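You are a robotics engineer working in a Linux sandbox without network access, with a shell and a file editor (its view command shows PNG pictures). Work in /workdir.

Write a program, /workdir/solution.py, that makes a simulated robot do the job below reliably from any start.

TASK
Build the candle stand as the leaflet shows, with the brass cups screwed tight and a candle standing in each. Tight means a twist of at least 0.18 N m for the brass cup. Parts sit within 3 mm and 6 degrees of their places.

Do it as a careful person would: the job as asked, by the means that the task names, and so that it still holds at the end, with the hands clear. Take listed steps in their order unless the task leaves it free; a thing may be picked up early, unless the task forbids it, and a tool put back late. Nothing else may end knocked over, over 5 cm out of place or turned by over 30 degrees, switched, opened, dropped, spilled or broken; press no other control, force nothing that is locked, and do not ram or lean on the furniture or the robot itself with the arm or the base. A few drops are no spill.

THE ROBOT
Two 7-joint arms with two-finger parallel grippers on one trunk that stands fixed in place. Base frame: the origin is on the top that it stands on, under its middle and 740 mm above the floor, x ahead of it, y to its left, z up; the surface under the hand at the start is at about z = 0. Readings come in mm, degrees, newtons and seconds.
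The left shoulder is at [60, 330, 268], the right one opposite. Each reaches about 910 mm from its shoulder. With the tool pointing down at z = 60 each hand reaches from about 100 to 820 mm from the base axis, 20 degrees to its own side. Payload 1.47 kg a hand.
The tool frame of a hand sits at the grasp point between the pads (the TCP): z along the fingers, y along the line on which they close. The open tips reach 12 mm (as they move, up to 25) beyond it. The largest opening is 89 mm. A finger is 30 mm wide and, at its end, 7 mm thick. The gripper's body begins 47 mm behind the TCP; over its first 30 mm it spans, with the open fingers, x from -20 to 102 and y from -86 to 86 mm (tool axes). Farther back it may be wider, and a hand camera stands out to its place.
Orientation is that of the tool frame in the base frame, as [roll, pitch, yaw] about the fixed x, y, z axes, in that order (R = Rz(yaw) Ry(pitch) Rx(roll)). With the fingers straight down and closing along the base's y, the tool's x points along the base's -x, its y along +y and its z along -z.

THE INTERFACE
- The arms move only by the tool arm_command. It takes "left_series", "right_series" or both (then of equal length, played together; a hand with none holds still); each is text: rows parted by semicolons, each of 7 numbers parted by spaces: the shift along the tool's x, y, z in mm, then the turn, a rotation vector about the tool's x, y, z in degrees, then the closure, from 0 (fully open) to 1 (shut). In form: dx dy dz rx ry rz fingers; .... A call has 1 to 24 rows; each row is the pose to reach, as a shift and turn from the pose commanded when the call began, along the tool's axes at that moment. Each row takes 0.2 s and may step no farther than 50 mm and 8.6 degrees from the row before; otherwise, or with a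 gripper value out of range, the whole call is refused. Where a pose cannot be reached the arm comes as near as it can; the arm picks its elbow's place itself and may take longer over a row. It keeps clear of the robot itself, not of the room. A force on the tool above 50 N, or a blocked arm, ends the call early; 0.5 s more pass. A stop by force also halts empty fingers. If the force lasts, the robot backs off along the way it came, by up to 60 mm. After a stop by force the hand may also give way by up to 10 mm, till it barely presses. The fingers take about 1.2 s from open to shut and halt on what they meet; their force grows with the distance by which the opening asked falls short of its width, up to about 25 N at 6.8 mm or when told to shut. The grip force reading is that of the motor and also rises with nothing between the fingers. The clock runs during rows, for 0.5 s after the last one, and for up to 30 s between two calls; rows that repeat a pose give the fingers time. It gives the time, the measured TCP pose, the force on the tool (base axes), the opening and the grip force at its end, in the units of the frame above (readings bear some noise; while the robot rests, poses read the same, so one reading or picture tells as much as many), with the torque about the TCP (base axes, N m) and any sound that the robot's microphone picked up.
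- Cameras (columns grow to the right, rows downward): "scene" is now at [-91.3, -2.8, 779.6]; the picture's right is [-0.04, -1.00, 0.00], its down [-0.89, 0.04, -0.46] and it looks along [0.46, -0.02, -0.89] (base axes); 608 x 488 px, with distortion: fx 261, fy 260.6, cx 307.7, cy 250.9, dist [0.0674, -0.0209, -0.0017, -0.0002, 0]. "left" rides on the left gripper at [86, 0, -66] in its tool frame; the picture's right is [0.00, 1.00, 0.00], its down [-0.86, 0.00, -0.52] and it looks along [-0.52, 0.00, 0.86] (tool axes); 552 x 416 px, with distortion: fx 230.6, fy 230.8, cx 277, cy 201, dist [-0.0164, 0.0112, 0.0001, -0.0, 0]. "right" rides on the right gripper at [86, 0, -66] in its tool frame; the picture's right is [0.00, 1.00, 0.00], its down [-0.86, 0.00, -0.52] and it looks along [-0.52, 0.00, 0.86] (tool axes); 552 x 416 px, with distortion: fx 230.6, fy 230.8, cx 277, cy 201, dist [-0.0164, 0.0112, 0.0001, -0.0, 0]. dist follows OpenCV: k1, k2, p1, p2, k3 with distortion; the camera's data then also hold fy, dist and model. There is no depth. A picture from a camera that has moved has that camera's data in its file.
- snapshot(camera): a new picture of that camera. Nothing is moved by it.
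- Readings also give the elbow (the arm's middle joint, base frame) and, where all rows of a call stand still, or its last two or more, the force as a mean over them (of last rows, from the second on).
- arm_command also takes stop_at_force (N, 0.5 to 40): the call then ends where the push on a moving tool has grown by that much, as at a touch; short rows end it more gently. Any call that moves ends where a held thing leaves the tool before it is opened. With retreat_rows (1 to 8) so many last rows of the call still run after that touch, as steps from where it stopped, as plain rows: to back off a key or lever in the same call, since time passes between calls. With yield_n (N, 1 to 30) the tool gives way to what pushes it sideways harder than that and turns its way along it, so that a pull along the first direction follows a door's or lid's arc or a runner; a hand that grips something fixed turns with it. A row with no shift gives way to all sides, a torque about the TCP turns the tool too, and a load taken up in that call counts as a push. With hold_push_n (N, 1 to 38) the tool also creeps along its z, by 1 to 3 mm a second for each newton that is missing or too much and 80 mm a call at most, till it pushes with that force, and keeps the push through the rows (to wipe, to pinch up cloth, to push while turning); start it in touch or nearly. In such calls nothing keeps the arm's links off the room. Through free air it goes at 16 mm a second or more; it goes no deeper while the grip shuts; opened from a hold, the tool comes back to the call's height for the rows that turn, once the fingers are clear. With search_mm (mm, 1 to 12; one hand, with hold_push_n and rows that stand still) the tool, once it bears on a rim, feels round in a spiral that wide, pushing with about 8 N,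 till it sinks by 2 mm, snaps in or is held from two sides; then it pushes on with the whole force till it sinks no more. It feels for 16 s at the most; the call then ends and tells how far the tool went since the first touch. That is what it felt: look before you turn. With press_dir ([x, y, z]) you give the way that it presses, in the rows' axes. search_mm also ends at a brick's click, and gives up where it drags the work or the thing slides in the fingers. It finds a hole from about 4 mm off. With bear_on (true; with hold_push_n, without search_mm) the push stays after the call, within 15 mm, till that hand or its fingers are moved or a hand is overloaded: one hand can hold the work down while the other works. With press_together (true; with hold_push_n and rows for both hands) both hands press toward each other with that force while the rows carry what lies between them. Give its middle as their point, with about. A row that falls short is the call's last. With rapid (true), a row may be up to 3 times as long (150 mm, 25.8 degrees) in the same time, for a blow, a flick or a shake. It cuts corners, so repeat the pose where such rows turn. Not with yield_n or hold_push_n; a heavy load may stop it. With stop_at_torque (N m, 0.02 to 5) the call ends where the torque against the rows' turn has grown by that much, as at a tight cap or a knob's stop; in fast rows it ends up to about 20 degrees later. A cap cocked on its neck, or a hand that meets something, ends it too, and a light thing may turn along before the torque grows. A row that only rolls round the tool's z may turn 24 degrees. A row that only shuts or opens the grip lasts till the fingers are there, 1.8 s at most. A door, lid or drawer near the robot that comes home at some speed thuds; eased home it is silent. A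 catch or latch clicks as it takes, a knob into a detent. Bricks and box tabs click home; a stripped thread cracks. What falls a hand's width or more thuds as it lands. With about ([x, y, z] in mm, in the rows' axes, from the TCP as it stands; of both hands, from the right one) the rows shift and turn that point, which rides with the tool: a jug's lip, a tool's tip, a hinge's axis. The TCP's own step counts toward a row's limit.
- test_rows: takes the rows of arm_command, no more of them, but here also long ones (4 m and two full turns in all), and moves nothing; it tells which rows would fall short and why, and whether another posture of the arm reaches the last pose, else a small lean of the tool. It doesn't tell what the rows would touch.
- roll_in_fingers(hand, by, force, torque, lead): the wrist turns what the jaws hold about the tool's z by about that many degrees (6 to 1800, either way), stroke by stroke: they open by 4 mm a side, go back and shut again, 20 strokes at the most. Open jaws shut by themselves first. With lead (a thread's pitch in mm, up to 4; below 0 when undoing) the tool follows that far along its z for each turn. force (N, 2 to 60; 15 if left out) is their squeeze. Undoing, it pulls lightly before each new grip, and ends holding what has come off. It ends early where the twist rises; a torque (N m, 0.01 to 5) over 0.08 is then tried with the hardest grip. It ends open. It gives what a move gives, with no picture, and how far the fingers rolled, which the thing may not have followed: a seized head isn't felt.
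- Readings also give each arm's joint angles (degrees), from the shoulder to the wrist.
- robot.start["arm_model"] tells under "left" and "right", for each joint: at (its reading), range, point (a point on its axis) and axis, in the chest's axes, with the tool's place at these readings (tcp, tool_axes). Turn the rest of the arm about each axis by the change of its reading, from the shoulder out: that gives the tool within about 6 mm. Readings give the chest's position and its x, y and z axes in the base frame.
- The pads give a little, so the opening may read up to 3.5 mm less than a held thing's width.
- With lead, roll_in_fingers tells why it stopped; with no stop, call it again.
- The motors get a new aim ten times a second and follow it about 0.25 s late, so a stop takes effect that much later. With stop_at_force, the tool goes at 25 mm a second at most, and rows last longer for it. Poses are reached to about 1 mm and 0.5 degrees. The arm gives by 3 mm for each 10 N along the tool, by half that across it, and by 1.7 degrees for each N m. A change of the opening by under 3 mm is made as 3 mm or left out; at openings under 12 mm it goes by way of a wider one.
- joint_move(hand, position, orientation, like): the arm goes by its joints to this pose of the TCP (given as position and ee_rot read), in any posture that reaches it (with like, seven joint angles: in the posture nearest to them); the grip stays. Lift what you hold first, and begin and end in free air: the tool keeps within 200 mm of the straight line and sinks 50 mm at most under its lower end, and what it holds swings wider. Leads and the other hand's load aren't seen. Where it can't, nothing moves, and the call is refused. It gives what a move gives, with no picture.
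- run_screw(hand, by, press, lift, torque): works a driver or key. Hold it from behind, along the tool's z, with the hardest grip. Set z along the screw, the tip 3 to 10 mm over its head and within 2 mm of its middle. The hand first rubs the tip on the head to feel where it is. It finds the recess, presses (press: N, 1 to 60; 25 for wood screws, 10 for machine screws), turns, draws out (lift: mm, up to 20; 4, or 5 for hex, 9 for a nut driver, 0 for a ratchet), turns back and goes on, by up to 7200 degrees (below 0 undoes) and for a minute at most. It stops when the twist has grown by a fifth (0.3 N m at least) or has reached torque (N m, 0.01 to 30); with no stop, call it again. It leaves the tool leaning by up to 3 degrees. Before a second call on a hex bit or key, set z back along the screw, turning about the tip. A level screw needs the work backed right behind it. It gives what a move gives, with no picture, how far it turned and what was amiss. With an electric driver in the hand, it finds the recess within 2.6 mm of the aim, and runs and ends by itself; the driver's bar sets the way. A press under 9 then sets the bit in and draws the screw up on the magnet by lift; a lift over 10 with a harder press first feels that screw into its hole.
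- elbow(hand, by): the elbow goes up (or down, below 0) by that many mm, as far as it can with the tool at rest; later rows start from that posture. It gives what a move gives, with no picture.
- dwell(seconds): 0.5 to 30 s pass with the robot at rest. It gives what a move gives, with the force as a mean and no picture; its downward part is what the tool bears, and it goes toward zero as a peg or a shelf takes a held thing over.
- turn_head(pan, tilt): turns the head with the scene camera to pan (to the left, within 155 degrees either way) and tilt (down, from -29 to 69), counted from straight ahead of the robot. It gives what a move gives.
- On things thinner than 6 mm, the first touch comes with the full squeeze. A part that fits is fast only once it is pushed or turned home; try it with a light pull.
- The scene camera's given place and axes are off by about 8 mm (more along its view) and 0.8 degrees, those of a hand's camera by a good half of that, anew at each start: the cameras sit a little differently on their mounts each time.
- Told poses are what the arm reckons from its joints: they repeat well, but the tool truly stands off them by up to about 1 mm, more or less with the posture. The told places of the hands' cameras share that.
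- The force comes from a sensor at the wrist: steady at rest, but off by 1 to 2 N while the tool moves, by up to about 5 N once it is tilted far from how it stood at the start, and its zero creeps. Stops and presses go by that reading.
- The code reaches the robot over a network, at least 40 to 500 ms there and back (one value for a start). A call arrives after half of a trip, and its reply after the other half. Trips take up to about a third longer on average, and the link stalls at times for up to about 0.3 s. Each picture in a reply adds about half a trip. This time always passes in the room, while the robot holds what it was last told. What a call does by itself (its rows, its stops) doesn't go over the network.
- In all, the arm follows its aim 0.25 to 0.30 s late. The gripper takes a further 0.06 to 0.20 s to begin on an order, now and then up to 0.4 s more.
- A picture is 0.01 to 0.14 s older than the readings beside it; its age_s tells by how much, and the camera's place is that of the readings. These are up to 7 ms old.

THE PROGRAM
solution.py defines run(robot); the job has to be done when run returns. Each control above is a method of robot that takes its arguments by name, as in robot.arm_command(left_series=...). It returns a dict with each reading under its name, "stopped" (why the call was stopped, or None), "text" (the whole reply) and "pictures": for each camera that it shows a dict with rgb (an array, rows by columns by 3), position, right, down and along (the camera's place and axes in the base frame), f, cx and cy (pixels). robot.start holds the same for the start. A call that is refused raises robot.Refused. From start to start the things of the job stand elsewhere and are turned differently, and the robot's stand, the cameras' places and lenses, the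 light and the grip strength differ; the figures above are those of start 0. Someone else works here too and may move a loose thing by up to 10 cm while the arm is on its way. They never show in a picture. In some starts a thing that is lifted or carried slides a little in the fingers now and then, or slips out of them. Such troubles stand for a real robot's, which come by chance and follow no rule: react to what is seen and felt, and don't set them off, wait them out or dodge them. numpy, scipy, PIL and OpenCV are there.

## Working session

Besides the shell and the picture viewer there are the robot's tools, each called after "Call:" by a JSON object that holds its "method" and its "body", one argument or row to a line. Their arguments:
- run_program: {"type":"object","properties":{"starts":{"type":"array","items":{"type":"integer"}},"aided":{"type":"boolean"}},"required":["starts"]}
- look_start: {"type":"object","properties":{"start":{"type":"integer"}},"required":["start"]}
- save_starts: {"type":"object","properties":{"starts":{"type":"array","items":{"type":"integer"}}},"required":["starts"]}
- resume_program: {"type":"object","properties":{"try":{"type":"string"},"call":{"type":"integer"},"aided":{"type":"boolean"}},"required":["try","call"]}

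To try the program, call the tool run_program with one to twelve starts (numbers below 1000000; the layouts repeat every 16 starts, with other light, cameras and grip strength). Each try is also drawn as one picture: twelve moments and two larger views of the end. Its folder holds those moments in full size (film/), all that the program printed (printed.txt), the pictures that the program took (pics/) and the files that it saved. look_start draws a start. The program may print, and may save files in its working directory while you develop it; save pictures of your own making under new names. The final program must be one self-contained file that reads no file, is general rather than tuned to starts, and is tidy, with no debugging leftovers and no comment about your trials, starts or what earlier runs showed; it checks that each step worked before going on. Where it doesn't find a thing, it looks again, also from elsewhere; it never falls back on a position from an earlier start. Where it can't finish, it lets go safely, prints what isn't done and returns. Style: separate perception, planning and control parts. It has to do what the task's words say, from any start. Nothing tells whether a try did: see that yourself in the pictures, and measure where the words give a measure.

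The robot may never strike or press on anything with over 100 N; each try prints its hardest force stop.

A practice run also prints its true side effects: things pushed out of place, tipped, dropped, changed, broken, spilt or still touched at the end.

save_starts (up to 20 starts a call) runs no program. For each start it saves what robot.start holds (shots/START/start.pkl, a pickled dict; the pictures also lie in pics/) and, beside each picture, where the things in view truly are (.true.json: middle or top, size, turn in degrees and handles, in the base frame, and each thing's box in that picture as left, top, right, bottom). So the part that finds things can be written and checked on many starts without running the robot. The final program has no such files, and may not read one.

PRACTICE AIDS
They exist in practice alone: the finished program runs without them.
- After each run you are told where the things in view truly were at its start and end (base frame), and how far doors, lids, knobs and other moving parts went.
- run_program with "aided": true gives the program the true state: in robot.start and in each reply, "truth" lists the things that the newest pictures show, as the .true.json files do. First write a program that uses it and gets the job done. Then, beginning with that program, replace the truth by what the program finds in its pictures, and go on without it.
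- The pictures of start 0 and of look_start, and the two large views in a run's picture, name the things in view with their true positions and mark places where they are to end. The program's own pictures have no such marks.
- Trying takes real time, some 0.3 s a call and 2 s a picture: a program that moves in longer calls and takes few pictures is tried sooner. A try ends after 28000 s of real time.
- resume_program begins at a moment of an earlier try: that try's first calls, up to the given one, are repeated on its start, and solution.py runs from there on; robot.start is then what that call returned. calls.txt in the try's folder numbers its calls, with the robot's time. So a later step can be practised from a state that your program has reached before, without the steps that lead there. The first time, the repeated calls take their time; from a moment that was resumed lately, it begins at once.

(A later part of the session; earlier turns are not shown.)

```bash
cd /workdir; cat src/e_plan.py
```

```text
# ======================================================================================
# Planning
# ======================================================================================

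DOWN = np.diag([-1.0, 1.0, -1.0])   # the tool's axes with the fingers straight down
HAND_CAMERA = np.array([86.0, 0.0, -66.0])
FULL_OPENING = 88.7
APPROACH = 55.0     # length of the last, straight stretch toward a part
LOOK_GAP = 25.0     # how far over its rod a part is held for the last look
STROKE_STEP = 23.0  # roll of one row when screwing
MARGINS = (2.0, -3.0)   # least gap between the padded outlines of hand and obstacles: as a rule, and at a pinch


def other_side(side):
    return 'left' if side == 'right' else 'right'


def hand_pose(side, position, heading, lean=0.0):
    """A pose given for the right hand, mirrored for the left; its camera looks toward the heading."""
    mirror = 1 if side == 'right' else -1
    return Pose(np.array(position) * (1, mirror, 1), turn(Z * heading * mirror) @ turn(Y * -lean) @ DOWN)


LOOKOUTS = [((470, -70, 320), 180), ((330, -110, 290), 200, -12), ((470, -330, 320), 180),
            ((400, -230, 300), 110), ((400, -230, 260), 50), ((400, -230, 260), -90)]
OTHER_LOOKOUTS = [((430, -200, 230), 150, -25), ((430, -200, 200), 180, 20), ((420, -30, 260), 90),
                  ((420, -380, 260), 215), ((330, -60, 260), 0), ((440, -350, 260), -20)]
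RESTS = [((450, -400, 450), 180), ((340, -400, 300), 180), ((330, -420, 600), 180)]


def line_of_balls(a, b, radius):
    count = int(np.linalg.norm(np.subtract(b, a)) / min(radius, 36)) + 2
    return np.c_[np.linspace(a, b, count), np.full(count, radius)]


def part_balls(kind, pose):
    """Spheres (x, y, z, radius) that cover a part."""
    if kind == 'candle':
        heights_and_radii = [*((z, 12) for z in range(-46, 39, 12)), (48, 9.5), (60, 5)]
        return np.array([[*pose.apply(Z * z), radius] for z, radius in heights_and_radii])
    return np.array([[*pose.p, np.linalg.norm(SHAPES[kind].cloud, axis=1).max()]])


def rod_balls(stand, rod):
    foot = X * ROD_SPOTS[rod]
    return line_of_balls(stand.apply(foot), stand.apply(foot + Z * (ROD_LENGTHS[rod] - 4)), 6.0)


FOOT_BALLS = np.vstack([line_of_balls(Z * 0, Z * 290, 62), (7, 0, 65, 74), (-25, 0, 58, 69), (0, 0, 162, 66)])
BODY_BALLS = np.vstack([(0, 0, 5, 60), line_of_balls((0, 0, 40), (-10, 0, 110), 34),
                        line_of_balls((-120, 0, 95), (50, 0, 95), 34), line_of_balls((-10, 0, 110), (-110, 0, 780), 38),
                        *(FOOT_BALLS + (*foot, 0) for foot in ARM_FEET.values())])


def box(xs, ys, zs, frame=Pose()):
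    """A box that spans these ranges in a frame: its pose and its half sizes."""
    spans = np.array([xs, ys, zs], float)
    return frame @ Pose(spans.mean(1)), np.abs(spans[:, 1] - spans[:, 0]) / 2


def box_distance(local, half):
    beyond = np.abs(local) - half
    return np.linalg.norm(np.maximum(beyond, 0), axis=-1) + np.minimum(beyond.max(-1), 0)


def hand_boxes(opening):
    """The middles and half sizes of boxes that cover a hand, in tool axes."""
    tip, pad, knuckle = finger_tip(opening), opening / 2, 54 + 0.36 * opening
    boxes = [box((-24, 24), (-52, 52), (-80, -45)), box((-38, 38), (-45, 45), (-180, -80)),
             box((-57, -30), (-18, 18), (-117, -80)), box((72, 108), (-22, 22), (-96, -63)),
             box((36, 85), (-22, 22), (-125, -85))]
    for s in (-1, 1):
        boxes += [box((-15, 15), (s * pad, s * (pad + 7)), (tip - 10, tip)),
                  box((-15, 15), (s * pad, s * (pad + 13)), (tip - 38, tip - 10)),
                  box((-12, 12), (s * (pad - 3), s * (pad + 30)), (tip - 55, tip - 38)),
                  box((-12, 12), (s * 20, s * knuckle), (-85, tip - 55))]
    return np.array([pose.p for pose, _ in boxes]), np.array([half for _, half in boxes])


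def tip_points(opening):
    """Points along the edges of the finger tips, in tool axes."""
    pad = opening / 2
    return block(np.linspace(-15, 15, 5), (-pad - 7, -pad, pad, pad + 7), (finger_tip(opening),))


def ground_gap(board, points):
    """How far points lie over the ground, allowing for doubt about its edges."""
    return points[..., 2] - board.ground(points, -3)


def balls_apart(balls, others):
    """For each set of spheres (n x m x 4), its distance from some other spheres."""
    gaps = cdist(balls[..., :3].reshape(-1, 3), others[:, :3]) - others[:, 3]
    return (gaps.min(1).reshape(balls.shape[:2]) - balls[..., 3]).min(1)


@dataclass
class Obstacles:
    balls: np.ndarray
    idle_arm: np.ndarray    # the robot may refuse to come near it, so it is best given a wide berth
    boxes: list
    board: Board
    top: float      # height of the tallest thing on the table

    def box_gap(self, points):
        return np.min([box_distance(pose.local(points), half) for pose, half in self.boxes], axis=0)

    def hand_gap(self, p, R, opening):
        """For each pose of a hand, its distance from the obstacles; far below 0 where it meets the ground."""
        middles, halves = hand_boxes(opening)
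        corners = (middles[:, None] + halves[:, None] * block((-1, 1), (-1, 1), (-1, 1))).reshape(-1, 3)
        points = p[:, None] + np.vstack([corners, tip_points(opening)]) @ R.transpose(0, 2, 1)
        gap = self.box_gap(points).min(1)
        local = (self.balls[:, :3] - p[:, None]) @ R
        pose, ball = np.nonzero(np.linalg.norm(local + Z * 75, axis=2) < 160 + self.balls[:, 3])
        np.minimum.at(gap, pose, box_distance(local[pose, ball, None] - middles, halves).min(1) - self.balls[ball, 3])
        return np.where(ground_gap(self.board, points).min(1) < 1.0, -100.0, gap)

    def ball_gap(self, balls):
        """For each set of spheres (n x m x 4), its distance from the obstacles."""
        return np.minimum(balls_apart(balls, self.balls), (self.box_gap(balls[..., :3]) - balls[..., 3]).min(1))


def obstacles_of(world, idle_arm, but_part=None, but_rod=None, but_stand=False):
    """All that a working arm must keep clear of; before the first survey, a cautious guess."""
    room = world.room or Room(730.0, -540.0, 650.0, (730.0, 0.0, 0.0))
    wide = (-2000, 2000)
    boxes = [box((room.far - 20, 2000), wide, wide), box((-2000, -340), wide, wide),
             box(wide, (-2000, room.right + 20), wide), box(wide, (room.left + 300, 2000), wide)]
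    foot, *span = room.leaflet
    if span[1] > span[0]:
        boxes.append(box((-12, 120), (span[0] - 10, span[1] + 10), (-60, 320), Pose([foot, 0, 0], turn(Y * 22))))
    things = [part_balls(s.kind, s.pose) for s in world.loose if s is not but_part]
    if world.stand and not but_stand:
        boxes.append(box((-152, 152), (-44, 44), (-BASE_HEIGHT, 1), world.stand))
        things += [rod_balls(world.stand, rod) for rod in range(3) if rod != but_rod]
        things += [part_balls(seat.kind, pose) for seat, pose in world.on_stand(world.stand) if seat.rod != but_rod]
    if world.rack:
        boxes.append(box(*np.outer(RACK_HALF, (-1, 1)), (-RACK_TOP, 1), world.rack))
    tops = [pose.p[2] + SHAPES[seat.kind].height / 2 + 10 for seat, pose in world.on_stand(world.stand or Pose())]
    return Obstacles(np.vstack(things + [BODY_BALLS, idle_arm + (0, 0, 0, 15)]), idle_arm, boxes,
                     world.board or Board(Pose(), np.full(2, 2000.0)), max(tops + [160.0]))


class Arm:
    """The kinematics of one arm; its methods take many postures at once."""

    def __init__(self, side, start):
        model = start['arm_model'][side]
        chest = Pose(start['chest position'], nearest_rotation(np.transpose(start['chest axes'])))
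        self.side = side
        self.reference, self.limits = np.array(model['at']), np.array(model['range'])
        self.points = chest.apply(model['point'])
        self.axes = np.array([unit(chest.R @ axis) for axis in model['axis']])
        self.tool = chest @ Pose(model['tcp'], nearest_rotation(np.transpose(model['tool_axes'])))

    def frames(self, q):
        """The tool's places and axes, and a point on each joint's axis with that axis."""
        R, shift, points, axes = np.tile(np.eye(3), (len(q), 1, 1)), np.zeros((len(q), 3)), [], []
        for point, axis, angle in zip(self.points, self.axes, np.radians(q - self.reference).T[..., None, None]):
            points.append(R @ point + shift)
            axes.append(R @ axis)
            skew = np.cross(np.eye(3), axis)
            R = R @ (np.eye(3) + np.sin(angle) * skew + (1 - np.cos(angle)) * (skew @ skew))
            shift = points[-1] - R @ point
        return R @ self.tool.p + shift, R @ self.tool.R, np.stack(points, 1), np.stack(axes, 1)

    def follow(self, q, p, R, rounds=5, elbow_up=False):
        """The postures that the least joint motion from q leads to at these poses, and which of them are valid."""
        for _ in range(rounds):
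            at, facing, points, axes = self.frames(q)
            miss = np.c_[(p - at) / 300, Rotation.from_matrix(R @ facing.transpose(0, 2, 1)).as_rotvec(),
                         -np.radians(q[:, 2]) * elbow_up]
            swivel = np.tile(np.eye(7)[:, 2:3] * elbow_up, (len(q), 1, 1))
            gains = np.concatenate([np.cross(axes, at[:, None] - points) / 300, axes, swivel], 2)
            step = np.linalg.solve(gains @ gains.transpose(0, 2, 1) + 2e-4 * np.eye(7), gains @ miss[..., None])[..., 0]
            q = q + np.degrees(step * np.minimum(1, 0.6 / np.abs(step).max(1, keepdims=True).clip(1e-9)))
        if elbow_up:
            q[:, 6] = (q[:, 6] + 180) % 360 - 180
        spare = np.array([8, 6, 8, 5, 8, 8, 12])
        within = ((q > self.limits[:, 0] + spare) & (q < self.limits[:, 1] - spare)).all(1)
        return q, within & (np.abs(miss).max(1) < 4e-3) & (q[:, 3] > 36)

    def reach(self, p, R):
        """The postures with the elbow up that reach these poses, and which of them are valid."""
        wrist = p - 200 * R[:, :, 2] - self.points[0]
        q = np.tile([0.0, 0, 0, 115, 0, 70, 0], (len(p), 1))
        q[:, 0] = np.degrees(np.arctan2(wrist[:, 1], wrist[:, 0])) * self.axes[0, 2]
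        _, facing, _, axes = self.frames(q)
        q[:, 6] = (Rotation.from_matrix(R @ facing.transpose(0, 2, 1)).as_rotvec(degrees=True) * axes[:, 6]).sum(1)
        return self.follow(q, p, R, rounds=14, elbow_up=True)

    def posture(self, pose):
        q, valid = self.reach(pose.p[None], pose.R[None])
        return q[0] if valid[0] else None

    def pose(self, q):
        p, R, _, _ = self.frames(q[None])
        return Pose(p[0], R[0])

    def balls(self, q, whole=False):
        """Spheres that cover the moving links, or the shoulder and the hand as well."""
        p, R, points, axes = self.frames(q)
        shoulder, upper, elbow, wrist, flange = (points[:, k] for k in (1, 2, 3, 4, 6))
        corner = wrist - axes[:, 4] * ((wrist - elbow) * axes[:, 4]).sum(1, keepdims=True)
        spheres = [(shoulder + (upper - shoulder) * 0.75, 65), (upper, 65), (elbow, 72), (corner, 58), (wrist, 60)]
        spheres += [(corner + (wrist - corner) * k, 52) for k in (0.2, 0.4, 0.6, 0.8)]
        spheres += [(flange - R[:, :, 2] * k, 48) for k in (30, 70, 110)]
        if whole:
            spheres += [(p + R @ (Z * -15), 60), (p + R @ (Z * -85), 80), (p + R @ (X - Z) * 85, 40), (shoulder, 65)]
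        return np.stack([np.c_[centre, np.full(len(q), radius)] for centre, radius in spheres], 1)

    def gap(self, q, obstacles, opening, load=None):
        """For each posture, the distance from the obstacles of the arm, its hand and a load (spheres in tool axes)."""
        p, R, _, _ = self.frames(q)
        gap = np.minimum(obstacles.hand_gap(p, R, opening), obstacles.ball_gap(self.balls(q)))
        if load is None:
            return gap
        carried = np.dstack([p[:, None] + load[:, :3] @ R.transpose(0, 2, 1), np.tile(load[:, 3], (len(q), 1))])
        return np.minimum(gap, obstacles.ball_gap(carried))


def waypoints(arm, first, last, top):
    """Postures with the fingers down, round about the way between two places."""
    home = np.array([380, 0.4 * arm.points[0, 1], max(first[2], last[2], top + 110)])
    places = [place + shift for place in (first, last, (first + last) / 2, (first + home) / 2, (last + home) / 2, home)
              for shift in (0 * Z, 80 * Z, 160 * Z, 70 * X, -70 * X, 70 * Y, -70 * Y)]
    turns = [turn(Z * heading) @ DOWN for heading in range(0, 360, 40)]
    q, valid = arm.reach(np.repeat(places, len(turns), 0), np.tile(turns, (len(places), 1, 1)))
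    return q[valid]


def route(arm, start, goal, obstacles, opening, load=None, barred=()):
    """Postures, ending with the goal, between which the arm can swing freely; or None."""
    def free(a, b):
        if any(np.abs(a - x).max() < 5 and np.abs(b - y).max() < 5 for x, y in barred):
            return False
        q = np.linspace(a, b, int(np.abs(b - a).max() / 3) + 3)
        path, gap = arm.frames(q)[0], arm.gap(q, obstacles, opening, load)
        wide = np.linalg.norm(np.cross(path - path[0], unit(path[-1] - path[0])), axis=1).max() > 160
        sinks = path[:, 2].min() < min(path[0, 2], path[-1, 2]) - 35
        return not wide and not sinks and gap.min() > min(12, gap[0] - 2, gap[-1] - 2)

    if free(start, goal):
        return [goal]
    vias = waypoints(arm, arm.pose(start).p, arm.pose(goal).p, obstacles.top)
    postures = np.vstack([start, goal, vias[arm.gap(vias, obstacles, opening, load) > 12]])
    costs = 120 + cdist(postures, postures, 'minkowski', p=2, w=(4, 4, 2, 2, 1, 1, 0.3)) ** 1.15
    tried = np.zeros(costs.shape, bool)
    for _ in range(600):
        lengths, following = dijkstra(costs, indices=1, return_predecessors=True)
        if np.isinf(lengths[0]):
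            break
        way = [0]
        while way[-1] != 1:
            way.append(following[way[-1]])
        for i, j in itertools.pairwise(way):
            if not tried[i, j] and not free(postures[i], postures[j]):
                costs[i, j] = costs[j, i] = np.inf
                break
            tried[i, j] = True
        else:
            return list(postures[way[1:]])
    return None


@dataclass
class Dive:
    """A way down to a goal: from a hover at cruising height by way of a pose near the goal."""
    cost: float
    hover: Pose
    near: Pose
    goal: Pose
    posture: np.ndarray     # at the hover


def plan_dives(arm, goals, backs, obstacles, opening, hang, now, margin=MARGINS[0]):
    """Rates the dives to some goals, which are approached from goal + back; None where there is no way.

    hang is how far the hand and its load reach below the TCP; now is the arm's present posture.
    """
    p, R = np.array([goal.p for goal in goals]), np.array([goal.R for goal in goals])
    near = p + backs
    hover = np.c_[near[:, :2], np.maximum(near[:, 2] + 20, obstacles.top + 25 + hang)]
    q, valid = arm.reach(hover, R)
    postures, gap = q, arm.gap(q, obstacles, opening)
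    cost = np.abs(q[:, 6]) / 150 + np.abs(q - now).max(1) / 200 + np.abs(q[:, 4]) / 90
    for place in [hover + (near - hover) * k for k in (0.34, 0.67, 1)] + [near + (p - near) * k for k in (0.4, 0.7, 1)]:
< truncated lines 291-346 >
...ps):
    """The best of some grips, and the next one in line with it that takes the part less deeply."""
    shallow = [(cost, tool) for cost, tool in grips if cost > grips[0][0] + 0.55 and tool.p[0] == grips[0][1].p[0]]
    return grips[:1] + shallow[:1]


def grasps(part, board):
    """The ways to take a loose part that keep the fingers off the ground, best first."""
    found, two_way = [], SHAPES[part.kind].two_way
    for end in (1, -1) if two_way else (1,):
        axis = end * part.pose.axis
        tilt = angle_between(axis, Z)
        frame = turn(Z * np.degrees(np.arctan2(axis[1], axis[0]))) @ turn(Y * tilt)
        pitches = {pitch for pitch in (*np.arange(-180, 180, 7.5), tilt, -tilt) if abs(pitch) <= 90 or not two_way}
        for hold, pitch in itertools.product(HOLDS[part.kind], pitches):
            grips = pad_grips(hold, pitch) if abs(abs(pitch) - tilt) <= MOST_TOOL_LEAN else []
            tips = np.vstack([tip_points(hold.width), tip_points(hold.width + 18)])
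            tips = np.array([tool.apply(tips) for _, tool in grips])
            for spin in range(0, 360, 15) if grips else ():
                body = Pose(part.pose.p, frame @ turn(Z * spin))
                R = body.R @ grips[0][1].R
                lean = angle_between(R[:, 2], -Z)
                if lean > MOST_TOOL_LEAN:
                    continue
                clear = ground_gap(board, body.apply(tips)).min(1) > 2.2
                for cost, tool in deep_and_shallow(list(itertools.compress(grips, clear))):
                    cost += 0.05 * lean + 0.08 * abs(pitch) + 1.5 * (abs(pitch) > 1) + 3 * abs(R[2, 1])
                    found.append(Grasp(cost, body @ tool, tool.inverse(), hold.width))
    return sorted(found + rough_grasps(part, board), key=lambda grasp: grasp.cost)


def rough_grasps(part, board):
    """The ways to take a ball or a toppled part however it lies; best with the pads along or across its axis."""
    if part.kind != 'ball' and part.pose.tilt < 30:
        return []
    found, cloud = [], SHAPES[part.kind].cloud @ part.pose.R.T
    for heading, lean, inset in itertools.product(range(0, 360, 15), (0, -20, 20, -38, 38), (9, 6, 4)):
        R = turn(Z * heading) @ turn(Y * lean) @ DOWN
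        width = np.ptp(cloud @ R[:, 1])
        tool = Pose(part.pose.p + R @ (0, (cloud @ R[:, 1]).max() - width / 2, inset - finger_tip(width)), R)
        skew = abs(np.sin(np.radians(2 * angle_between(part.pose.axis, R[:, 1])))) * (part.kind != 'ball')
        if width < 52 and ground_gap(board, tool.apply(tip_points(width + 18))).min() > 2:
            cost = 12 + 0.05 * abs(lean) - 0.3 * inset + 8 * skew
            found.append(Grasp(cost, tool, tool.inverse() @ part.pose, width, rough=True))
    return found


def way_in(tool):
    """The offset from which a tool approaches a part: from above, but never across the fingers."""
    across = tool.R[:, 1]
    return APPROACH * unit(Z - across * across[2])


def way_to(kind, tool):
    return way_in(tool) * (1.3 if kind == 'candle' else 1.0)


def off_body(kind, place):
    """The level shift that takes a part far enough from the robot's body to be lifted; mostly none."""
    low = BODY_BALLS[BODY_BALLS[:, 2] < 300]
    away = (place - low[:, :3]) * (1, 1, 0)
    gaps = np.linalg.norm(away, axis=1) - low[:, 3] - SHAPES[kind].radius
    return unit(away[gaps.argmin()]) * np.clip(40 - gaps.min(), 0, 35)


def off_ground(board, tool, width):
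    """A tool pose, raised as far as its fingers need to keep off the ground when they close on this width."""
    tips = tool.apply(np.vstack([tip_points(width), tip_points(width + 18)]))
    return tool.shifted(Z * max(0.0, 2 - ground_gap(board, tips).min()))


def gripped(tool, part, grasp):
    """How a part lies in tool axes once the fingers have closed on it, centred it and squared it."""
    planned, axis = grasp.grip, unit(part.pose.axis @ tool.R * (1, grasp.rough, 1))
    axis *= np.sign(axis @ planned.axis)
    return Pose(tool.local(part.pose.p) * (1, 0, 1), swing(planned.axis, axis) @ planned.R)


def out_of_sight(tool, place):
    """Whether a place under a leaning hand lies past the edge of what its camera sees."""
    return tool.local(place)[0] > HAND_CAMERA[0] + 20


def touched(grip, up, by):
    """A grip, moved along the hand camera's line of sight, for a touch has shown the part that much higher."""
    sight = grip.p - HAND_CAMERA
    return grip.shifted(by * (sight / (sight @ up) if angle_between(sight, -up) < 60 else up))


def pitch_of(grip):
    return angle_between(grip.axis, -Z)


def is_steep(grip):
    """Whether the hand can hold a part upright with this grip."""
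    return pitch_of(grip) <= MOST_TOOL_LEAN + 5


def can_seat(kind, grip):
    """Whether a part can go to its seat with this grip; a cup must lie on the tool's axis to be screwed."""
    if kind == 'cup':
        return pitch_of(grip) < 4 and abs(grip.p[0]) < 2.5
    return is_steep(grip) and abs(grip.axis[1]) < 0.35


def hang_of(kind):
    return 100.0 if kind == 'candle' else 45.0


def release_height(seat, grip, width):
    """How far above its seat a bead must be let go, so that the hand keeps off the rod and the stack.

    A candle is lowered till it stands.
    """
    if seat.kind not in BEADS:
        return -3.0 * (seat.kind == 'candle')
    half, (middles, halves) = SHAPES[seat.kind].height / 2, hand_boxes(width)
    lowest = max(0.5, 2 - half - grip.local(tip_points(width))[:, 2].min())
    rod = np.arange(0, seat.entry, 1.0)
    touches = box_distance(grip.apply(np.outer(rod - half, Z))[:, None] - middles, halves).min(1) < 8
    return max(lowest, seat.entry - rod[touches.argmax()]) if touches.any() else lowest


def plan_seating(arm, world, seat, grip, width, obstacles, now):
    """The dives that bring a part, held with this grip, to its seat; best first."""
    if not can_seat(seat.kind, grip):
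        return []
    home, lift = world.seat_pose(seat), release_height(seat, grip, width)
    goals = [home @ Pose(Z * lift, turn(Z * spin)) @ grip.inverse() for spin in range(0, 360, 15)]
    back = home.axis * (seat.entry - lift + LOOK_GAP)
    dives = list(filter(None, plan_dives(arm, goals, back, obstacles, width + 14, hang_of(seat.kind), now)))
    for dive in dives:
        dive.cost += abs(dive.posture[6]) / 25 * (seat.kind == 'cup')
    return sorted(dives, key=lambda dive: dive.cost)


def free_spots(world, obstacles, kind):
    """Places in the middle of the board where a part can be put down, roomiest first."""
    spots = world.board.pose.apply(block(np.arange(-280, 281, 20), np.arange(-120, 121, 20), (25,)))
    room = obstacles.ball_gap(np.c_[spots, np.zeros(len(spots))][:, None])
    merit = np.minimum(room, 75) - np.abs(spots[:, 1]) / 25 - np.abs(spots[:, 0] - 370) / 25
    return [spots[k] for k in np.argsort(-merit)[:12:4] if room[k] > SHAPES[kind].radius + 12]


RESTING_TILTS = {'knob': (0, 38, 105), 'ball': (0, 39, 60, 80), 'disc': (0,), 'cup': (0, 50, 104), 'candle': (0, 90)}


def plan_set_down(arm, world, kind, grip, width, obstacles, now):
    """The dives that put a held part down on the board, as nearly upright as the grip allows; best first."""
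    board, spots, tool = world.board, free_spots(world, obstacles, kind), grip.inverse()

    def tool_at(spot, attitude):
        return board.resting(SHAPES[kind], spot, attitude) @ tool

    def cost(attitude):
        goal = tool_at(board.pose.p, attitude)
        return off_ground(board, goal, width).p[2] - goal.p[2] + Pose(R=attitude).tilt / 15

    attitudes = [min((turn(Y * tilt) @ turn(Z * roll) for roll in range(0, 360, 5)), key=lambda R: (R @ tool.axis)[2])
                 for tilt in RESTING_TILTS[kind]]
    for attitude in sorted(attitudes, key=cost):
        if spots and angle_between(attitude @ tool.axis, -Z) <= MOST_TOOL_LEAN + 5:
            goals = [off_ground(board, tool_at(spot, turn(Z * spin) @ attitude), width)
                     for spot in spots for spin in range(0, 360, 30)]
            dives = list(filter(None, plan_dives(arm, goals, Z * APPROACH, obstacles, width + 14, hang_of(kind), now)))
            for dive in dives:
                dive.cost += cost(attitude)
            if dives:
                return sorted(dives, key=lambda dive: dive.cost)
    return []


def by_ease_of_retaking(arm, world, kind, grip, dives, obstacles, now):
    """Reorders dives that put a part down on its side, by how well it then lies for a grip that can right it."""
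    places = [world.board.resting(SHAPES[kind], pose.p, pose.R) for pose in (dive.goal @ grip for dive in dives)]
    if not dives or places[0].tilt < 30:
        return dives
    righting = [g for g in grasps(Sighting(kind, places[0], 1.0), world.board) if not g.rough and is_steep(g.grip)]
    costs = np.full(len(dives), 20.0)
    for grasp in righting[:4]:
        tools = [place @ places[0].inverse() @ grasp.tool for place in places]
        backs = np.array([way_to(kind, tool) for tool in tools])
        retakes = plan_dives(arm, tools, backs, obstacles, grasp.opening, hang_of(kind), now)
        costs = np.minimum(costs, [retake.cost if retake else np.inf for retake in retakes])
    return [dives[k] for k in np.argsort(costs + [dive.cost for dive in dives])]


@dataclass
class Fetch:
    """How to take a part; the cost includes the way on to its seat, or to a place where it can be taken anew."""
    cost: float
    side: str
    rest: int       # where the other arm waits
    part: Sighting
    grasp: Grasp
    dive: Dive
    margin: float


def alike(a, b):
    return np.linalg.norm(a.p - b.p) < 25 and np.linalg.norm(turn_vector(a.R @ b.R.T)) < 20


def plan_fetch(arm, world, part, seat, idle_arm, rest, now, barred, margin):
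    """The best way for one arm to take a part for a seat, or None. Barred are tool poses that did not work."""
    picking = obstacles_of(world, idle_arm, but_part=part)
    seating = obstacles_of(world, idle_arm, but_part=part, but_rod=seat.rod)
    options = [grasp for grasp in grasps(part, world.ground) if not any(alike(grasp.tool, pose) for pose in barred)]
    doubt = 5 * sum(np.linalg.norm(pose.p - part.pose.p) < 50 for pose in barred)
    onward, best = {}, None

    def onward_cost(grasp):
        key = pitch_of(grasp.grip) // 30 if grasp.rough else tuple(np.round([*grasp.grip.p, *grasp.grip.axis], 1))
        if key not in onward:
            dives = [] if grasp.rough else plan_seating(arm, world, seat, grasp.grip, grasp.width, seating, now)
            detour = 0 if dives else 10
            dives = dives or plan_set_down(arm, world, part.kind, grasp.grip, grasp.width, picking, now)
            onward[key] = dives[0].cost + detour if dives else np.inf
        return onward[key]

    for _, group in itertools.groupby(enumerate(options), lambda option: option[0] // 48):
        group = [grasp for _, grasp in group]
        if best and group[0].cost + 1.5 > best.cost:
            break
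        backs = np.array([way_to(part.kind, g.tool) for g in group])
        opening = max(g.opening for g in group)
        dives = plan_dives(arm, [g.tool for g in group], backs, picking, opening, hang_of(part.kind), now, margin)
        for grasp, dive in zip(group, dives):
            if dive and (best is None or grasp.cost + dive.cost < best.cost):
                cost = grasp.cost + dive.cost + onward_cost(grasp)
                if cost < (best.cost if best else np.inf):
                    best = Fetch(cost, arm.side, rest, part, grasp, dive, margin)
    return best and replace(best, cost=best.cost + doubt)


def plan_stroke(arm, q, obstacles, opening):
    """How far the hand may roll back and forth from this posture to screw."""
    start, counts = arm.pose(q), []
    for way in (-1, 1):
        posture, count = q[None], 0
        while count < 12:
            R = start.R @ turn(Z * way * STROKE_STEP * (count + 1))
            posture, valid = arm.follow(posture, start.p[None], R[None])
            if not valid[0] or abs(posture[0, 6]) > 150 or arm.gap(posture, obstacles, opening)[0] < 5:
                break
            count += 1
        counts.append(count)
    back = min(counts[0], max(6, 12 - counts[1]))
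    return STROKE_STEP * back, STROKE_STEP * min(counts[1], 12 - back)


def stands_firmly(world):
    """Whether the stand is level and will not tip when its rods are pressed on."""
    if world.stand.tilt > 0.1:
        return False
    if world.stand.p[2] < BASE_HEIGHT + BOARD_TOP / 2:
        return True
    overhang = -world.board.inside(rod_feet(world.stand)).min()
    return 7 * (overhang + 3) < world.board.inside(world.stand.p)


def level_places(world):
    """Poses near by in which the stand lies flat on the board, clear of the loose parts; best first."""
    balls = np.vstack([part_balls(s.kind, s.pose) for s in world.loose] + [BODY_BALLS])
    flat = swing(world.stand.axis, Z) @ world.stand.R
    half = np.r_[BASE_HALF, 500]

    def room(pose):
        return (box_distance(pose.local(balls[:, :3]), half) - balls[:, 3]).min()

    def moved(shift, spin):
        return Pose([*world.stand.p[:2] + shift, BOARD_TOP + BASE_HEIGHT], turn(Z * spin) @ flat)

    def passable(shift, spin):
        least = min(room(moved(np.multiply(shift, k), spin * k)) for k in (0.25, 0.5, 0.75))
        return least > min(5, room(world.stand) - 1)

    found = []
    for *shift, spin in itertools.product(range(-120, 121, 6), range(-72, 73, 12), range(-48, 49, 6)):
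        place = moved(shift, spin)
        inside = world.board.inside(rod_feet(place)).min()
        if inside > 10 and room(place) > 6:
            cost = np.hypot(*shift) / 12 + abs(spin) / 10 + max(0, 45 - inside) / 12 + max(0, 35 - room(place)) / 6
            found.append((cost, shift, spin))
    return list(itertools.islice((moved(shift, spin) for _, shift, spin in sorted(found) if passable(shift, spin)), 5))


STAND_GRIP = Pose(Z * (ROD_LENGTHS[1] - 24), DOWN)    # the tool, in the stand's frame, when it holds the middle rod


def plan_stand_move(arm, world, place, obstacles, now):
    """A dive to the middle rod from which the stand can be carried to a place, or None."""
    grips = [Pose(R=turn(Z * spin)) @ STAND_GRIP for spin in range(0, 360, 15)]
    back = world.stand.axis * APPROACH
    taking = plan_dives(arm, [world.stand @ grip for grip in grips], back, obstacles, 30, 30, now)
    leaving = plan_dives(arm, [place @ grip for grip in grips], Z * APPROACH, obstacles, 30, 30, now)
    pairs = [(a, b) for a, b in zip(taking, leaving) if a and b and abs(a.posture[6] - b.posture[6]) < 120]
    return min(pairs, key=lambda pair: pair[0].cost + pair[1].cost, default=None)


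def aligned(tool, grip, place, axis):
    """The pose nearest to this one in which a tool holds its part at a place, along an axis."""
    part = tool @ grip
    return Pose(place, swing(part.axis, axis) @ part.R) @ grip.inverse()
```

```bash
cd /workdir; sed -n 280,352p src/e_plan.py; cat src/f_control.py
```

```text
    """Rates the dives to some goals, which are approached from goal + back; None where there is no way.

    hang is how far the hand and its load reach below the TCP; now is the arm's present posture.
    """
    p, R = np.array([goal.p for goal in goals]), np.array([goal.R for goal in goals])
    near = p + backs
    hover = np.c_[near[:, :2], np.maximum(near[:, 2] + 20, obstacles.top + 25 + hang)]
    q, valid = arm.reach(hover, R)
    postures, gap = q, arm.gap(q, obstacles, opening)
    cost = np.abs(q[:, 6]) / 150 + np.abs(q - now).max(1) / 200 + np.abs(q[:, 4]) / 90
    for place in [hover + (near - hover) * k for k in (0.34, 0.67, 1)] + [near + (p - near) * k for k in (0.4, 0.7, 1)]:
        q, reached = arm.follow(q, place, R)
        valid &= reached
        gap = np.minimum(gap, arm.gap(q, obstacles, opening))
    apart = np.minimum(*(balls_apart(arm.balls(ends, whole=True), obstacles.idle_arm) for ends in (postures, q)))
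    cost += 4 * np.clip(1 - gap / 16, 0, 1) ** 2 + np.clip(88 - apart, 0, 40) / 2.5     # tight spots
    cost += np.clip(q[:, 3] - 155, 0, 30) / 8 + np.clip(110 - q[:, 3], 0, 90) / 40      # a folded or stretched elbow
    cost += np.clip(15 - np.abs(q[:, 5]), 0, 15) / 10                                   # a straight wrist
    return [Dive(cost[k], Pose(hover[k], R[k]), Pose(near[k], R[k]), goals[k], postures[k])
            if valid[k] and gap[k] > margin else None for k in range(len(goals))]


@dataclass
class Hold:
    """Where a part can be held: the height along its axis that the pads close on, and its width there."""
    line: float
    width: float
    band: tuple = (-np.inf, np.inf)     # heights that the pads must keep between


HOLDS = {'knob': [Hold(-8.5, 36)], 'ball': [Hold(0, 40)], 'disc': [Hold(0, 48)],
         'cup': [Hold(12, 29, (-2.5, np.inf)), Hold(-13, 17.4, (-np.inf, -8.5))],
         'candle': [Hold(25, 22, (-10, np.inf))]}
MOST_TOOL_LEAN = 55.0


@dataclass
class Grasp:
    cost: float
    tool: Pose
    grip: Pose      # the part in tool axes
    width: float
    rough: bool = False     # serves only to move the part to a better place

    @property
    def opening(self):
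        return self.width + 18

    def holds(self, opening):
        """Whether fingers that stop at this opening have the part as meant; a rough grasp may turn it."""
        less, more = (0.45 * self.width, 9) if self.rough else (4.5, 2.5)
        return -less < opening - self.width < more


def pad_grips(hold, pitch):
    """The poses of a tool, in a part's frame, that hold it at this pitch, with their costs; best first."""
    R, tip, grips = turn(Y * pitch) @ DOWN, finger_tip(hold.width), []
    for aside, inset in itertools.product((0, -4, 4, -8, 8, -10, 10), (14, 11, 8.5, 7, 6, 5, 4)):
        tool = Pose(Z * hold.line - R @ (aside, 0, tip - inset), R)
        heights = tool.apply(block((-15, 15), (0,), (tip,)))[:, 2]
        if hold.band[0] < heights.min() and heights.max() < hold.band[1]:
            firmness = min(inset, 15 - abs(aside))
            grips.append((0.5 * max(0, 6 - firmness) + 0.08 * (14 - inset) + 0.2 * abs(aside), tool))
    return sorted(grips, key=lambda grip: grip[0])


def deep_and_shallow(grips):
    """The best of some grips, and the next one in line with it that takes the part less deeply."""
    shallow = [(cost, tool) for cost, tool in grips if cost > grips[0][0] + 0.55 and tool.p[0] == grips[0][1].p[0]]
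    return grips[:1] + shallow[:1]


def grasps(part, board):


# ======================================================================================
# Control
# ======================================================================================

class Setback(Exception):
    """A step did not work out, so the job has to look again."""

    def __init__(self, reason, survey=False):
        super().__init__(reason)
        self.survey = survey


class Refusal(Setback):
    """The robot would not make a move."""


class Link:
    """The robot and its latest readings."""

    def __init__(self, robot):
        self.robot, self.readings = robot, robot.start

    def call(self, control, **arguments):
        """Runs a control; returns why it was stopped, or None."""
        try:
            self.readings = getattr(self.robot, control)(**arguments)
        except self.robot.Refused as refusal:
            raise Refusal(f'a move was refused ({refusal})') from refusal
        log_call(self, control, arguments)  #DEV
        return self.readings['stopped']


class Hand:
    """The moves of one hand. Its aim is the pose last commanded, from which the rows of a call count."""

    def __init__(self, link, side):
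        self.link, self.side = link, side
        self.aim, self.closure = self.pose, 0.0

    def reading(self, name):
        return np.array(self.link.readings[f'{self.side}_{name}'], float)

    @property
    def pose(self):
        facing = Rotation.from_euler('xyz', self.reading('ee_rot'), degrees=True)
        return Pose(self.reading('position'), facing.as_matrix())

    @property
    def posture(self):
        return self.reading('joint angles')

    @property
    def opening(self):
        return float(self.reading('width'))

    def snapshot(self):
        reply = self.link.robot.snapshot(camera=self.side)
        log_shot(self, reply)  #DEV
        return Shot(reply['pictures'][self.side], self.pose, self.opening)

    def row_to(self, goal):
        return np.r_[self.aim.local(goal.p), turn_vector(self.aim.R.T @ goal.R)]

    def series(self, rows):
        text = '; '.join(' '.join(f'{value:.3f}' for value in (*row, self.closure)) for row in rows)
        return {f'{self.side}_series': text}

    def run(self, rows, **options):
        """Plays some rows; returns why they were stopped, or None."""
        stopped = self.link.call('arm_command', **self.series(rows), **options)
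        self.aim = self.aim @ Pose().nudged(rows[-1])
        if stopped or 'yield_n' in options or np.linalg.norm(self.aim.p - self.pose.p) > 8:
            self.aim = self.pose
        return stopped

    def can_reach(self, poses):
        reply = self.link.robot.test_rows(**self.series([self.row_to(pose) for pose in poses]))
        log('test', reply['text'][:200])  #DEV
        return f'{self.side} hand would fall short' not in reply

    def glide(self, goal, step=28.0, **options):
        """Goes straight toward a goal; returns why it was stopped, or None."""
        whole = self.row_to(goal)
        count = int(max(np.linalg.norm(whole[:3]) / step, np.linalg.norm(whole[3:]) / 7)) + 1
        for left in range(count, 0, -24):
            row = self.row_to(goal) / left
            stopped = self.run([row * k for k in range(1, min(left, 24) + 1)], **options)
            if stopped:
                return stopped
        return None

    def move(self, goal, **options):
        """Goes straight to a goal that nothing should keep it from."""
        stopped = self.glide(goal, **options)
        if stopped or np.linalg.norm(self.pose.p - goal.p) > 4:
            raise Setback(f'the {self.side} hand did not get through ({stopped})')

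    def swing(self, pose, posture):
        """Goes to a pose by the joints."""
        angles = Rotation.from_matrix(pose.R).as_euler('xyz', degrees=True)
        stopped = self.link.call('joint_move', hand=self.side, position=pose.p.tolist(), orientation=angles.tolist(),
                                 like=posture.tolist())
        self.aim = pose
        if stopped or np.linalg.norm(self.pose.p - pose.p) > 6:
            self.aim = self.pose
            raise Setback(f'the {self.side} arm did not get through ({stopped})')

    def open_to(self, opening):
        self.closure = float(np.clip(1 - opening / FULL_OPENING, 0, 1))
        self.run([np.zeros(6)])

    def shut(self):
        self.open_to(0.0)

    def stir(self, down, radius, rows):
        """Presses lightly down while the tool spirals out and back, so that a hole near by can take the part."""
        across, steps = swing(Z, -down), np.arange(1, rows + 1)
        reach = radius * np.minimum(1, steps / 3) * (steps < rows)
        shifts = np.c_[reach * np.cos(steps * np.pi / 4), reach * np.sin(steps * np.pi / 4), 0 * steps] @ across.T
        self.run(np.c_[shifts @ self.aim.R, np.zeros((rows, 3))], hold_push_n=3, yield_n=2,
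                 press_dir=(down @ self.aim.R).tolist())

    def roll(self, angle, sink, **options):
        """Rolls about the tool's z and goes along it; returns how far it rolled and why it was stopped, or None."""
        before, count = self.aim, int(np.ceil(max(1, abs(angle) / STROKE_STEP, min(abs(angle) / 8, abs(sink) * 4))))
        stopped = self.run(np.outer(np.arange(1, count + 1) / count, (0, 0, sink, 0, 0, angle)), **options)
        if stopped:
            angle = np.sign(angle) * ((np.sign(angle) * turn_vector(before.R.T @ self.aim.R)[2] + 30) % 360 - 30)
        return angle, stopped

    def twist(self):
        """The torque with which the hand turns something about the tool's z."""
        return -float(self.reading('torque') @ self.aim.axis)
```

```bash
cd /workdir; sed -n 1,300p src/g_job.py
```

```text
# ======================================================================================
# The job
# ======================================================================================

TIGHT = 0.24    # N m, the least twist that is taken as tight; the task asks for 0.18
FIRM = 0.30     # N m, the twist that is aimed for


@dataclass
class Load:
    """A part in a hand."""
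    side: str
    kind: str
    grip: Pose
    width: float


class Job:
    def __init__(self, robot):
        self.link = Link(robot)
        self.hands = {side: Hand(self.link, side) for side in ('right', 'left')}
        self.arms = {side: Arm(side, robot.start) for side in self.hands}
        self.cameras = {side: Camera() for side in self.hands}
        self.world = World()
        self.load = None
        self.last_side = 'right'
        self.barred = {side: [] for side in self.hands}

    # ---- Getting about

    def obstacles(self, side, **but):
        idle = other_side(side)
        return obstacles_of(self.world, self.arms[idle].balls(self.hands[idle].posture[None], whole=True)[0], **but)

    def carried(self, side):
        return self.load if self.load and self.load.side == side else None

    def load_balls(self, side):
        load = self.carried(side)
        return load and part_balls(load.kind, load.grip)

    def rise(self, side):
        """Takes a hand up to cruising height, at first by the way that leads out from between things."""
        hand, load = self.hands[side], self.carried(side)
        height = self.obstacles(side).top + 20 + (hang_of(load.kind) if load else 20)
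        if hand.aim.p[2] < height - 30:
            out = way_in(hand.aim) + (off_body(load.kind, hand.aim.apply(load.grip.p)) if load else 0)
            if np.linalg.norm(out[:2]) > 3:
                hand.move(hand.aim.shifted(out))
        if hand.aim.p[2] < height - 5:
            hand.move(hand.aim.shifted(Z * (height - hand.aim.p[2])))

    def travel(self, side, pose, posture):
        """Swings an arm to a pose by a free way; tells whether there was one."""
        arm, hand, refused = self.arms[side], self.hands[side], []
        self.last_side = side
        while np.abs(hand.posture - posture).max() > 6 or np.linalg.norm(hand.aim.p - pose.p) > 0.1:
            way = route(arm, hand.posture, posture, self.obstacles(side), hand.opening, self.load_balls(side), refused)
            if way is None or len(refused) > 2:
                return False
            try:
                for leg, q in enumerate(way, 1):
                    hand.swing(pose if leg == len(way) else arm.pose(q), q)
                break
            except Refusal:
                log('REFUSED', q)  #DEV
                refused.append((hand.posture, q))
        return True

    def rest_posture(self, side, rest):
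        return self.arms[side].posture(hand_pose(side, *RESTS[rest]))

    def resting_arm(self, side, rest):
        return self.arms[side].balls(self.rest_posture(side, rest)[None], whole=True)[0]

    def rest(self, side, rest=0):
        if not self.travel(side, hand_pose(side, *RESTS[rest]), self.rest_posture(side, rest)):
            raise Setback(f'the {side} arm has no free way to its resting place')

    def go_to_first(self, side, dives):
        """Goes to the hover of the first of these dives that the arm can make."""
        for dive in dives[:5]:
            if self.travel(side, dive.hover, dive.posture) and self.hands[side].can_reach([dive.near, dive.goal]):
                return dive
        return None

    # ---- Looking

    def snapshot(self, side):
        shot, load = self.hands[side].snapshot(), self.carried(side)
        if load:
            shot.load = clouds_of(load.kind, shot.tool @ load.grip)
        return shot

    def look(self, side, subject=None):
        return self.cameras[side].develop(self.snapshot(side), subject)

    def look_round(self, lookouts):
        """Pictures from each hand at these lookouts, raised where something is in the way."""
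        shots = {side: [] for side in self.hands}
        order = sorted(self.hands, key=lambda side: np.linalg.norm(self.hands[side].pose.p - ARM_FEET[side]))
        self.rest(order[0])
        for side in reversed(order):
            arm, hand, obstacles, load = self.arms[side], self.hands[side], self.obstacles(side), self.load_balls(side)
            for lookout in lookouts:
                for lift in (0, 60, 120):
                    pose = hand_pose(side, *lookout).shifted(Z * lift)
                    posture = arm.posture(pose)
                    if (posture is not None and arm.gap(posture[None], obstacles, hand.opening, load)[0] > 15
                            and self.travel(side, pose, posture)):
                        shots[side].append(self.snapshot(side))
                        break
            self.rest(side)
        return shots

    def survey(self):
        """Finds everything on the table anew; looks from further places if something is missing."""
        world, shots = self.world, {side: [] for side in self.hands}
        for side, hand in self.hands.items():
            if hand.closure > 0 and not self.carried(side):
                hand.open_to(FULL_OPENING)
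        for lookouts in (LOOKOUTS, OTHER_LOOKOUTS):
            for side, taken in self.look_round(lookouts).items():
                shots[side] += taken
            if world.room is None and not self.learn_room(shots):
                continue
            views = [self.cameras[side].develop(shot) for side in shots for shot in shots[side]]
            if world.find_stand(views):
                if not self.load:
                    world.rider = world.height_on_rod(views, world.next_seat)
                world.find_loose(views)
                log_world(world)  #DEV
                if not world.missing():
                    return
        if world.stand is None:
            raise Setback('the stand was not found', survey=True)

    def learn_room(self, shots):
        """Calibrates the cameras and finds the board and the walls; tells whether that worked."""
        def views():
            return [self.cameras[side].develop(shot) for side in shots for shot in shots[side]]

        for side, camera in self.cameras.items():
            camera.balance(shots[side])
        board = find_board(views())
        if board is None or not all([camera.calibrate(shots[side], board) for side, camera in self.cameras.items()]):
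            return False
        log('mounts', *[c.mount for c in self.cameras.values()])  #DEV
        self.world.board = find_board(views())
        self.world.room = find_room(views(), self.world.board)
        return True

    def check_load(self):
        """Makes sure that the part is still in the fingers."""
        load = self.load
        if abs(self.hands[load.side].opening - load.width) > 0.45 * load.width:
            self.hold(None)
            raise Setback(f'the {load.kind} slipped out of the fingers')

    def look_at_load(self):
        """Finds how the part lies in the fingers; returns the view of what is behind it."""
        load, hand = self.load, self.hands[self.load.side]
        self.check_load()
        view = self.cameras[load.side].develop(hand.snapshot(), hand.pose.p)
        grip, quality = find_held(view, hand.pose, load.kind, load.grip)
        log('held', load.kind, grip.p, grip.p - load.grip.p, 'pitch %.1f/%.1f q %.2f' % (pitch_of(load.grip), pitch_of(grip), quality), 'at', hand.pose.apply(grip.p), 'w', hand.opening, load.width)  #DEV
        if quality > 0.45:
            load.grip = grip
        return view.without(clouds_of(load.kind, hand.pose @ load.grip))

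    def look_at_part(self, fetch, goal, reach):
        """Checks that a part and its surroundings are as planned for; returns the dive to this goal, made to fit."""
        world, side, part, hand = self.world, fetch.side, fetch.part, self.hands[fetch.side]
        before, view = part.pose, self.look(side, part.pose.p)
        there = world.refit(view, part, reach)
        if not there:
            world.forget(part)
        world.notice(view.without(ROBOT_CLOUDS))
        if not there:
            raise Setback(f'the {part.kind} is not where it was')
        now = Pose(part.pose.p, before.R) if fetch.grasp.rough else part.pose
        width = np.ptp(part.pose.apply(SHAPES[part.kind].cloud) @ goal.R[:, 1])
        if (fetch.grasp.rough and width > fetch.grasp.width + 8) or angle_between(now.axis, before.axis) > 15:
            raise Setback(f'the {part.kind} does not lie as it seemed to')
        goal = off_ground(world.ground, now @ before.inverse() @ goal, fetch.grasp.width)
        dive, = plan_dives(self.arms[side], [goal], way_to(part.kind, goal), self.obstacles(side, but_part=part),
                           hand.opening, hang_of(part.kind), hand.posture, fetch.margin - 2)
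        if dive is None:
            raise Setback(f'something is in the way of the {part.kind}')
        return dive

    def check_stand(self, views, rod):
        if not self.world.track_stand(views, rod):
            raise Setback('the stand is not where it was', survey=True)

    def look_at_rod(self, side, seat):
        """Finds whether a part is on the rod of this seat, and how high."""
        world = self.world
        view = self.look(side, world.seat_pose(seat).p)
        self.check_stand([view], seat.rod)
        world.rider = world.height_on_rod([view], seat)

    # ---- Fetching

    def hold(self, load):
        self.load, self.world.in_hand = load, load is not None

    def choose_fetch(self, seat):
        world = self.world
        for margin, rest in itertools.product(MARGINS, range(len(RESTS))):
            plans = []
            for side, arm in self.arms.items():
                plans += [plan_fetch(arm, world, part, seat, self.resting_arm(other_side(side), rest), rest,
                                     self.hands[side].posture, self.barred[side], margin)
                          for part in world.loose if part.kind == seat.kind]
            if any(plans):
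                return min(filter(None, plans), key=lambda plan: plan.cost + 3 * (1 - plan.part.quality))
        self.barred = {side: [] for side in self.hands}
        raise Setback(f'no {seat.kind} was found that a hand can take', survey=True)

    def take(self, fetch):
        """Picks a loose part up and lifts it."""
        side, part, grasp, hand = fetch.side, fetch.part, fetch.grasp, self.hands[fetch.side]
        log('FETCH', part.kind, part.pose.p, 'tilt %.0f' % part.pose.tilt, side, 'cost %.1f lean %.0f pitch %.0f' % (fetch.cost, angle_between(grasp.tool.axis, -Z), pitch_of(grasp.grip)), grasp.grip.p, "rough" * grasp.rough)  #DEV
        self.rest(other_side(side), fetch.rest)
        hand.open_to(grasp.opening)
        if not self.go_to_first(side, [fetch.dive]):
            self.barred[side].append(grasp.tool)
            raise Setback(f'the {side} hand cannot get at the {part.kind} that way')
        if out_of_sight(hand.aim, part.pose.p):
            hand.move(hand.aim.shifted((fetch.dive.near.p - hand.aim.p) * 0.6))
        dive = self.look_at_part(fetch, grasp.tool, 15)
        hand.move(dive.near)
        dive = self.look_at_part(fetch, dive.goal, 6)
        try:
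            if np.linalg.norm(dive.near.p - hand.aim.p) > 2:
                hand.move(dive.near)
            hand.move(dive.goal, step=5, stop_at_force=6)
            hand.shut()
            if not grasp.holds(hand.opening):
                hand.open_to(grasp.opening)
                raise Setback(f'the fingers did not close properly on the {part.kind}')
        except Setback:
            self.barred[side].append(grasp.tool)
            self.world.forget(part)
            raise
        self.world.loose.remove(part)
        self.hold(Load(side, part.kind, gripped(hand.pose, part, grasp), hand.opening))
        aside = off_body(part.kind, part.pose.p)
        hand.move(dive.near.shifted(aside), step=14)
        hand.move(dive.hover.shifted(aside))
        self.check_load()

    def set_down(self):
        """Puts the part in the hand down on a free place of the board."""
        load, world = self.load, self.world
        side, hand = load.side, self.hands[load.side]
        self.look_at_load()
        self.rise(side)
        arm, obstacles = self.arms[side], self.obstacles(side)
        dives = plan_set_down(arm, world, load.kind, load.grip, load.width, obstacles, hand.posture)
        dives = by_ease_of_retaking(arm, world, load.kind, load.grip, dives, obstacles, hand.posture)
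        dive = self.go_to_first(side, dives)
        if dive is None:
            raise Setback(f'there is no place to put the {load.kind} down')
        hand.move(dive.near, step=5, stop_at_force=6)
        self.check_load()
        hand.glide(dive.goal.shifted(Z * -0.5), step=3, stop_at_force=4)
        part = hand.pose @ load.grip
        hand.open_to(load.width + 16)
        self.hold(None)
        R = swing(Z, part.axis) if part.tilt > 15 else np.eye(3)
        world.loose.append(Sighting(load.kind, world.board.resting(SHAPES[load.kind], part.p, R), 0.9))
        hand.move(dive.near, step=14)
        hand.move(dive.hover)

    def carry_to(self, seat):
        """Brings a part over its seat, by way of the board if it cannot be taken with a fitting grip."""
        for _ in range(4):
            if not self.load:
                self.take(self.choose_fetch(seat))
            load, side = self.load, self.load.side
            dives = plan_seating(self.arms[side], self.world, seat, load.grip, load.width,
                                 self.obstacles(side, but_rod=seat.rod), self.hands[side].posture)
            if self.go_to_first(side, dives):
                return
            self.set_down()
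        raise Setback(f'no grip was found with which to seat the {seat.kind}')

    # ---- Seating

    def depth_on(self, seat):
        """How far the part in the hand is down on its rod or in its cup; below 0 while it is above."""
        home = self.world.seat_pose(seat)
        return seat.entry - float((self.hands[self.load.side].pose.apply(self.load.grip.p) - home.p) @ home.axis)

    def tool_at(self, seat, depth):
        """The pose in which the hand holds its part in line with a seat, at this depth."""
```

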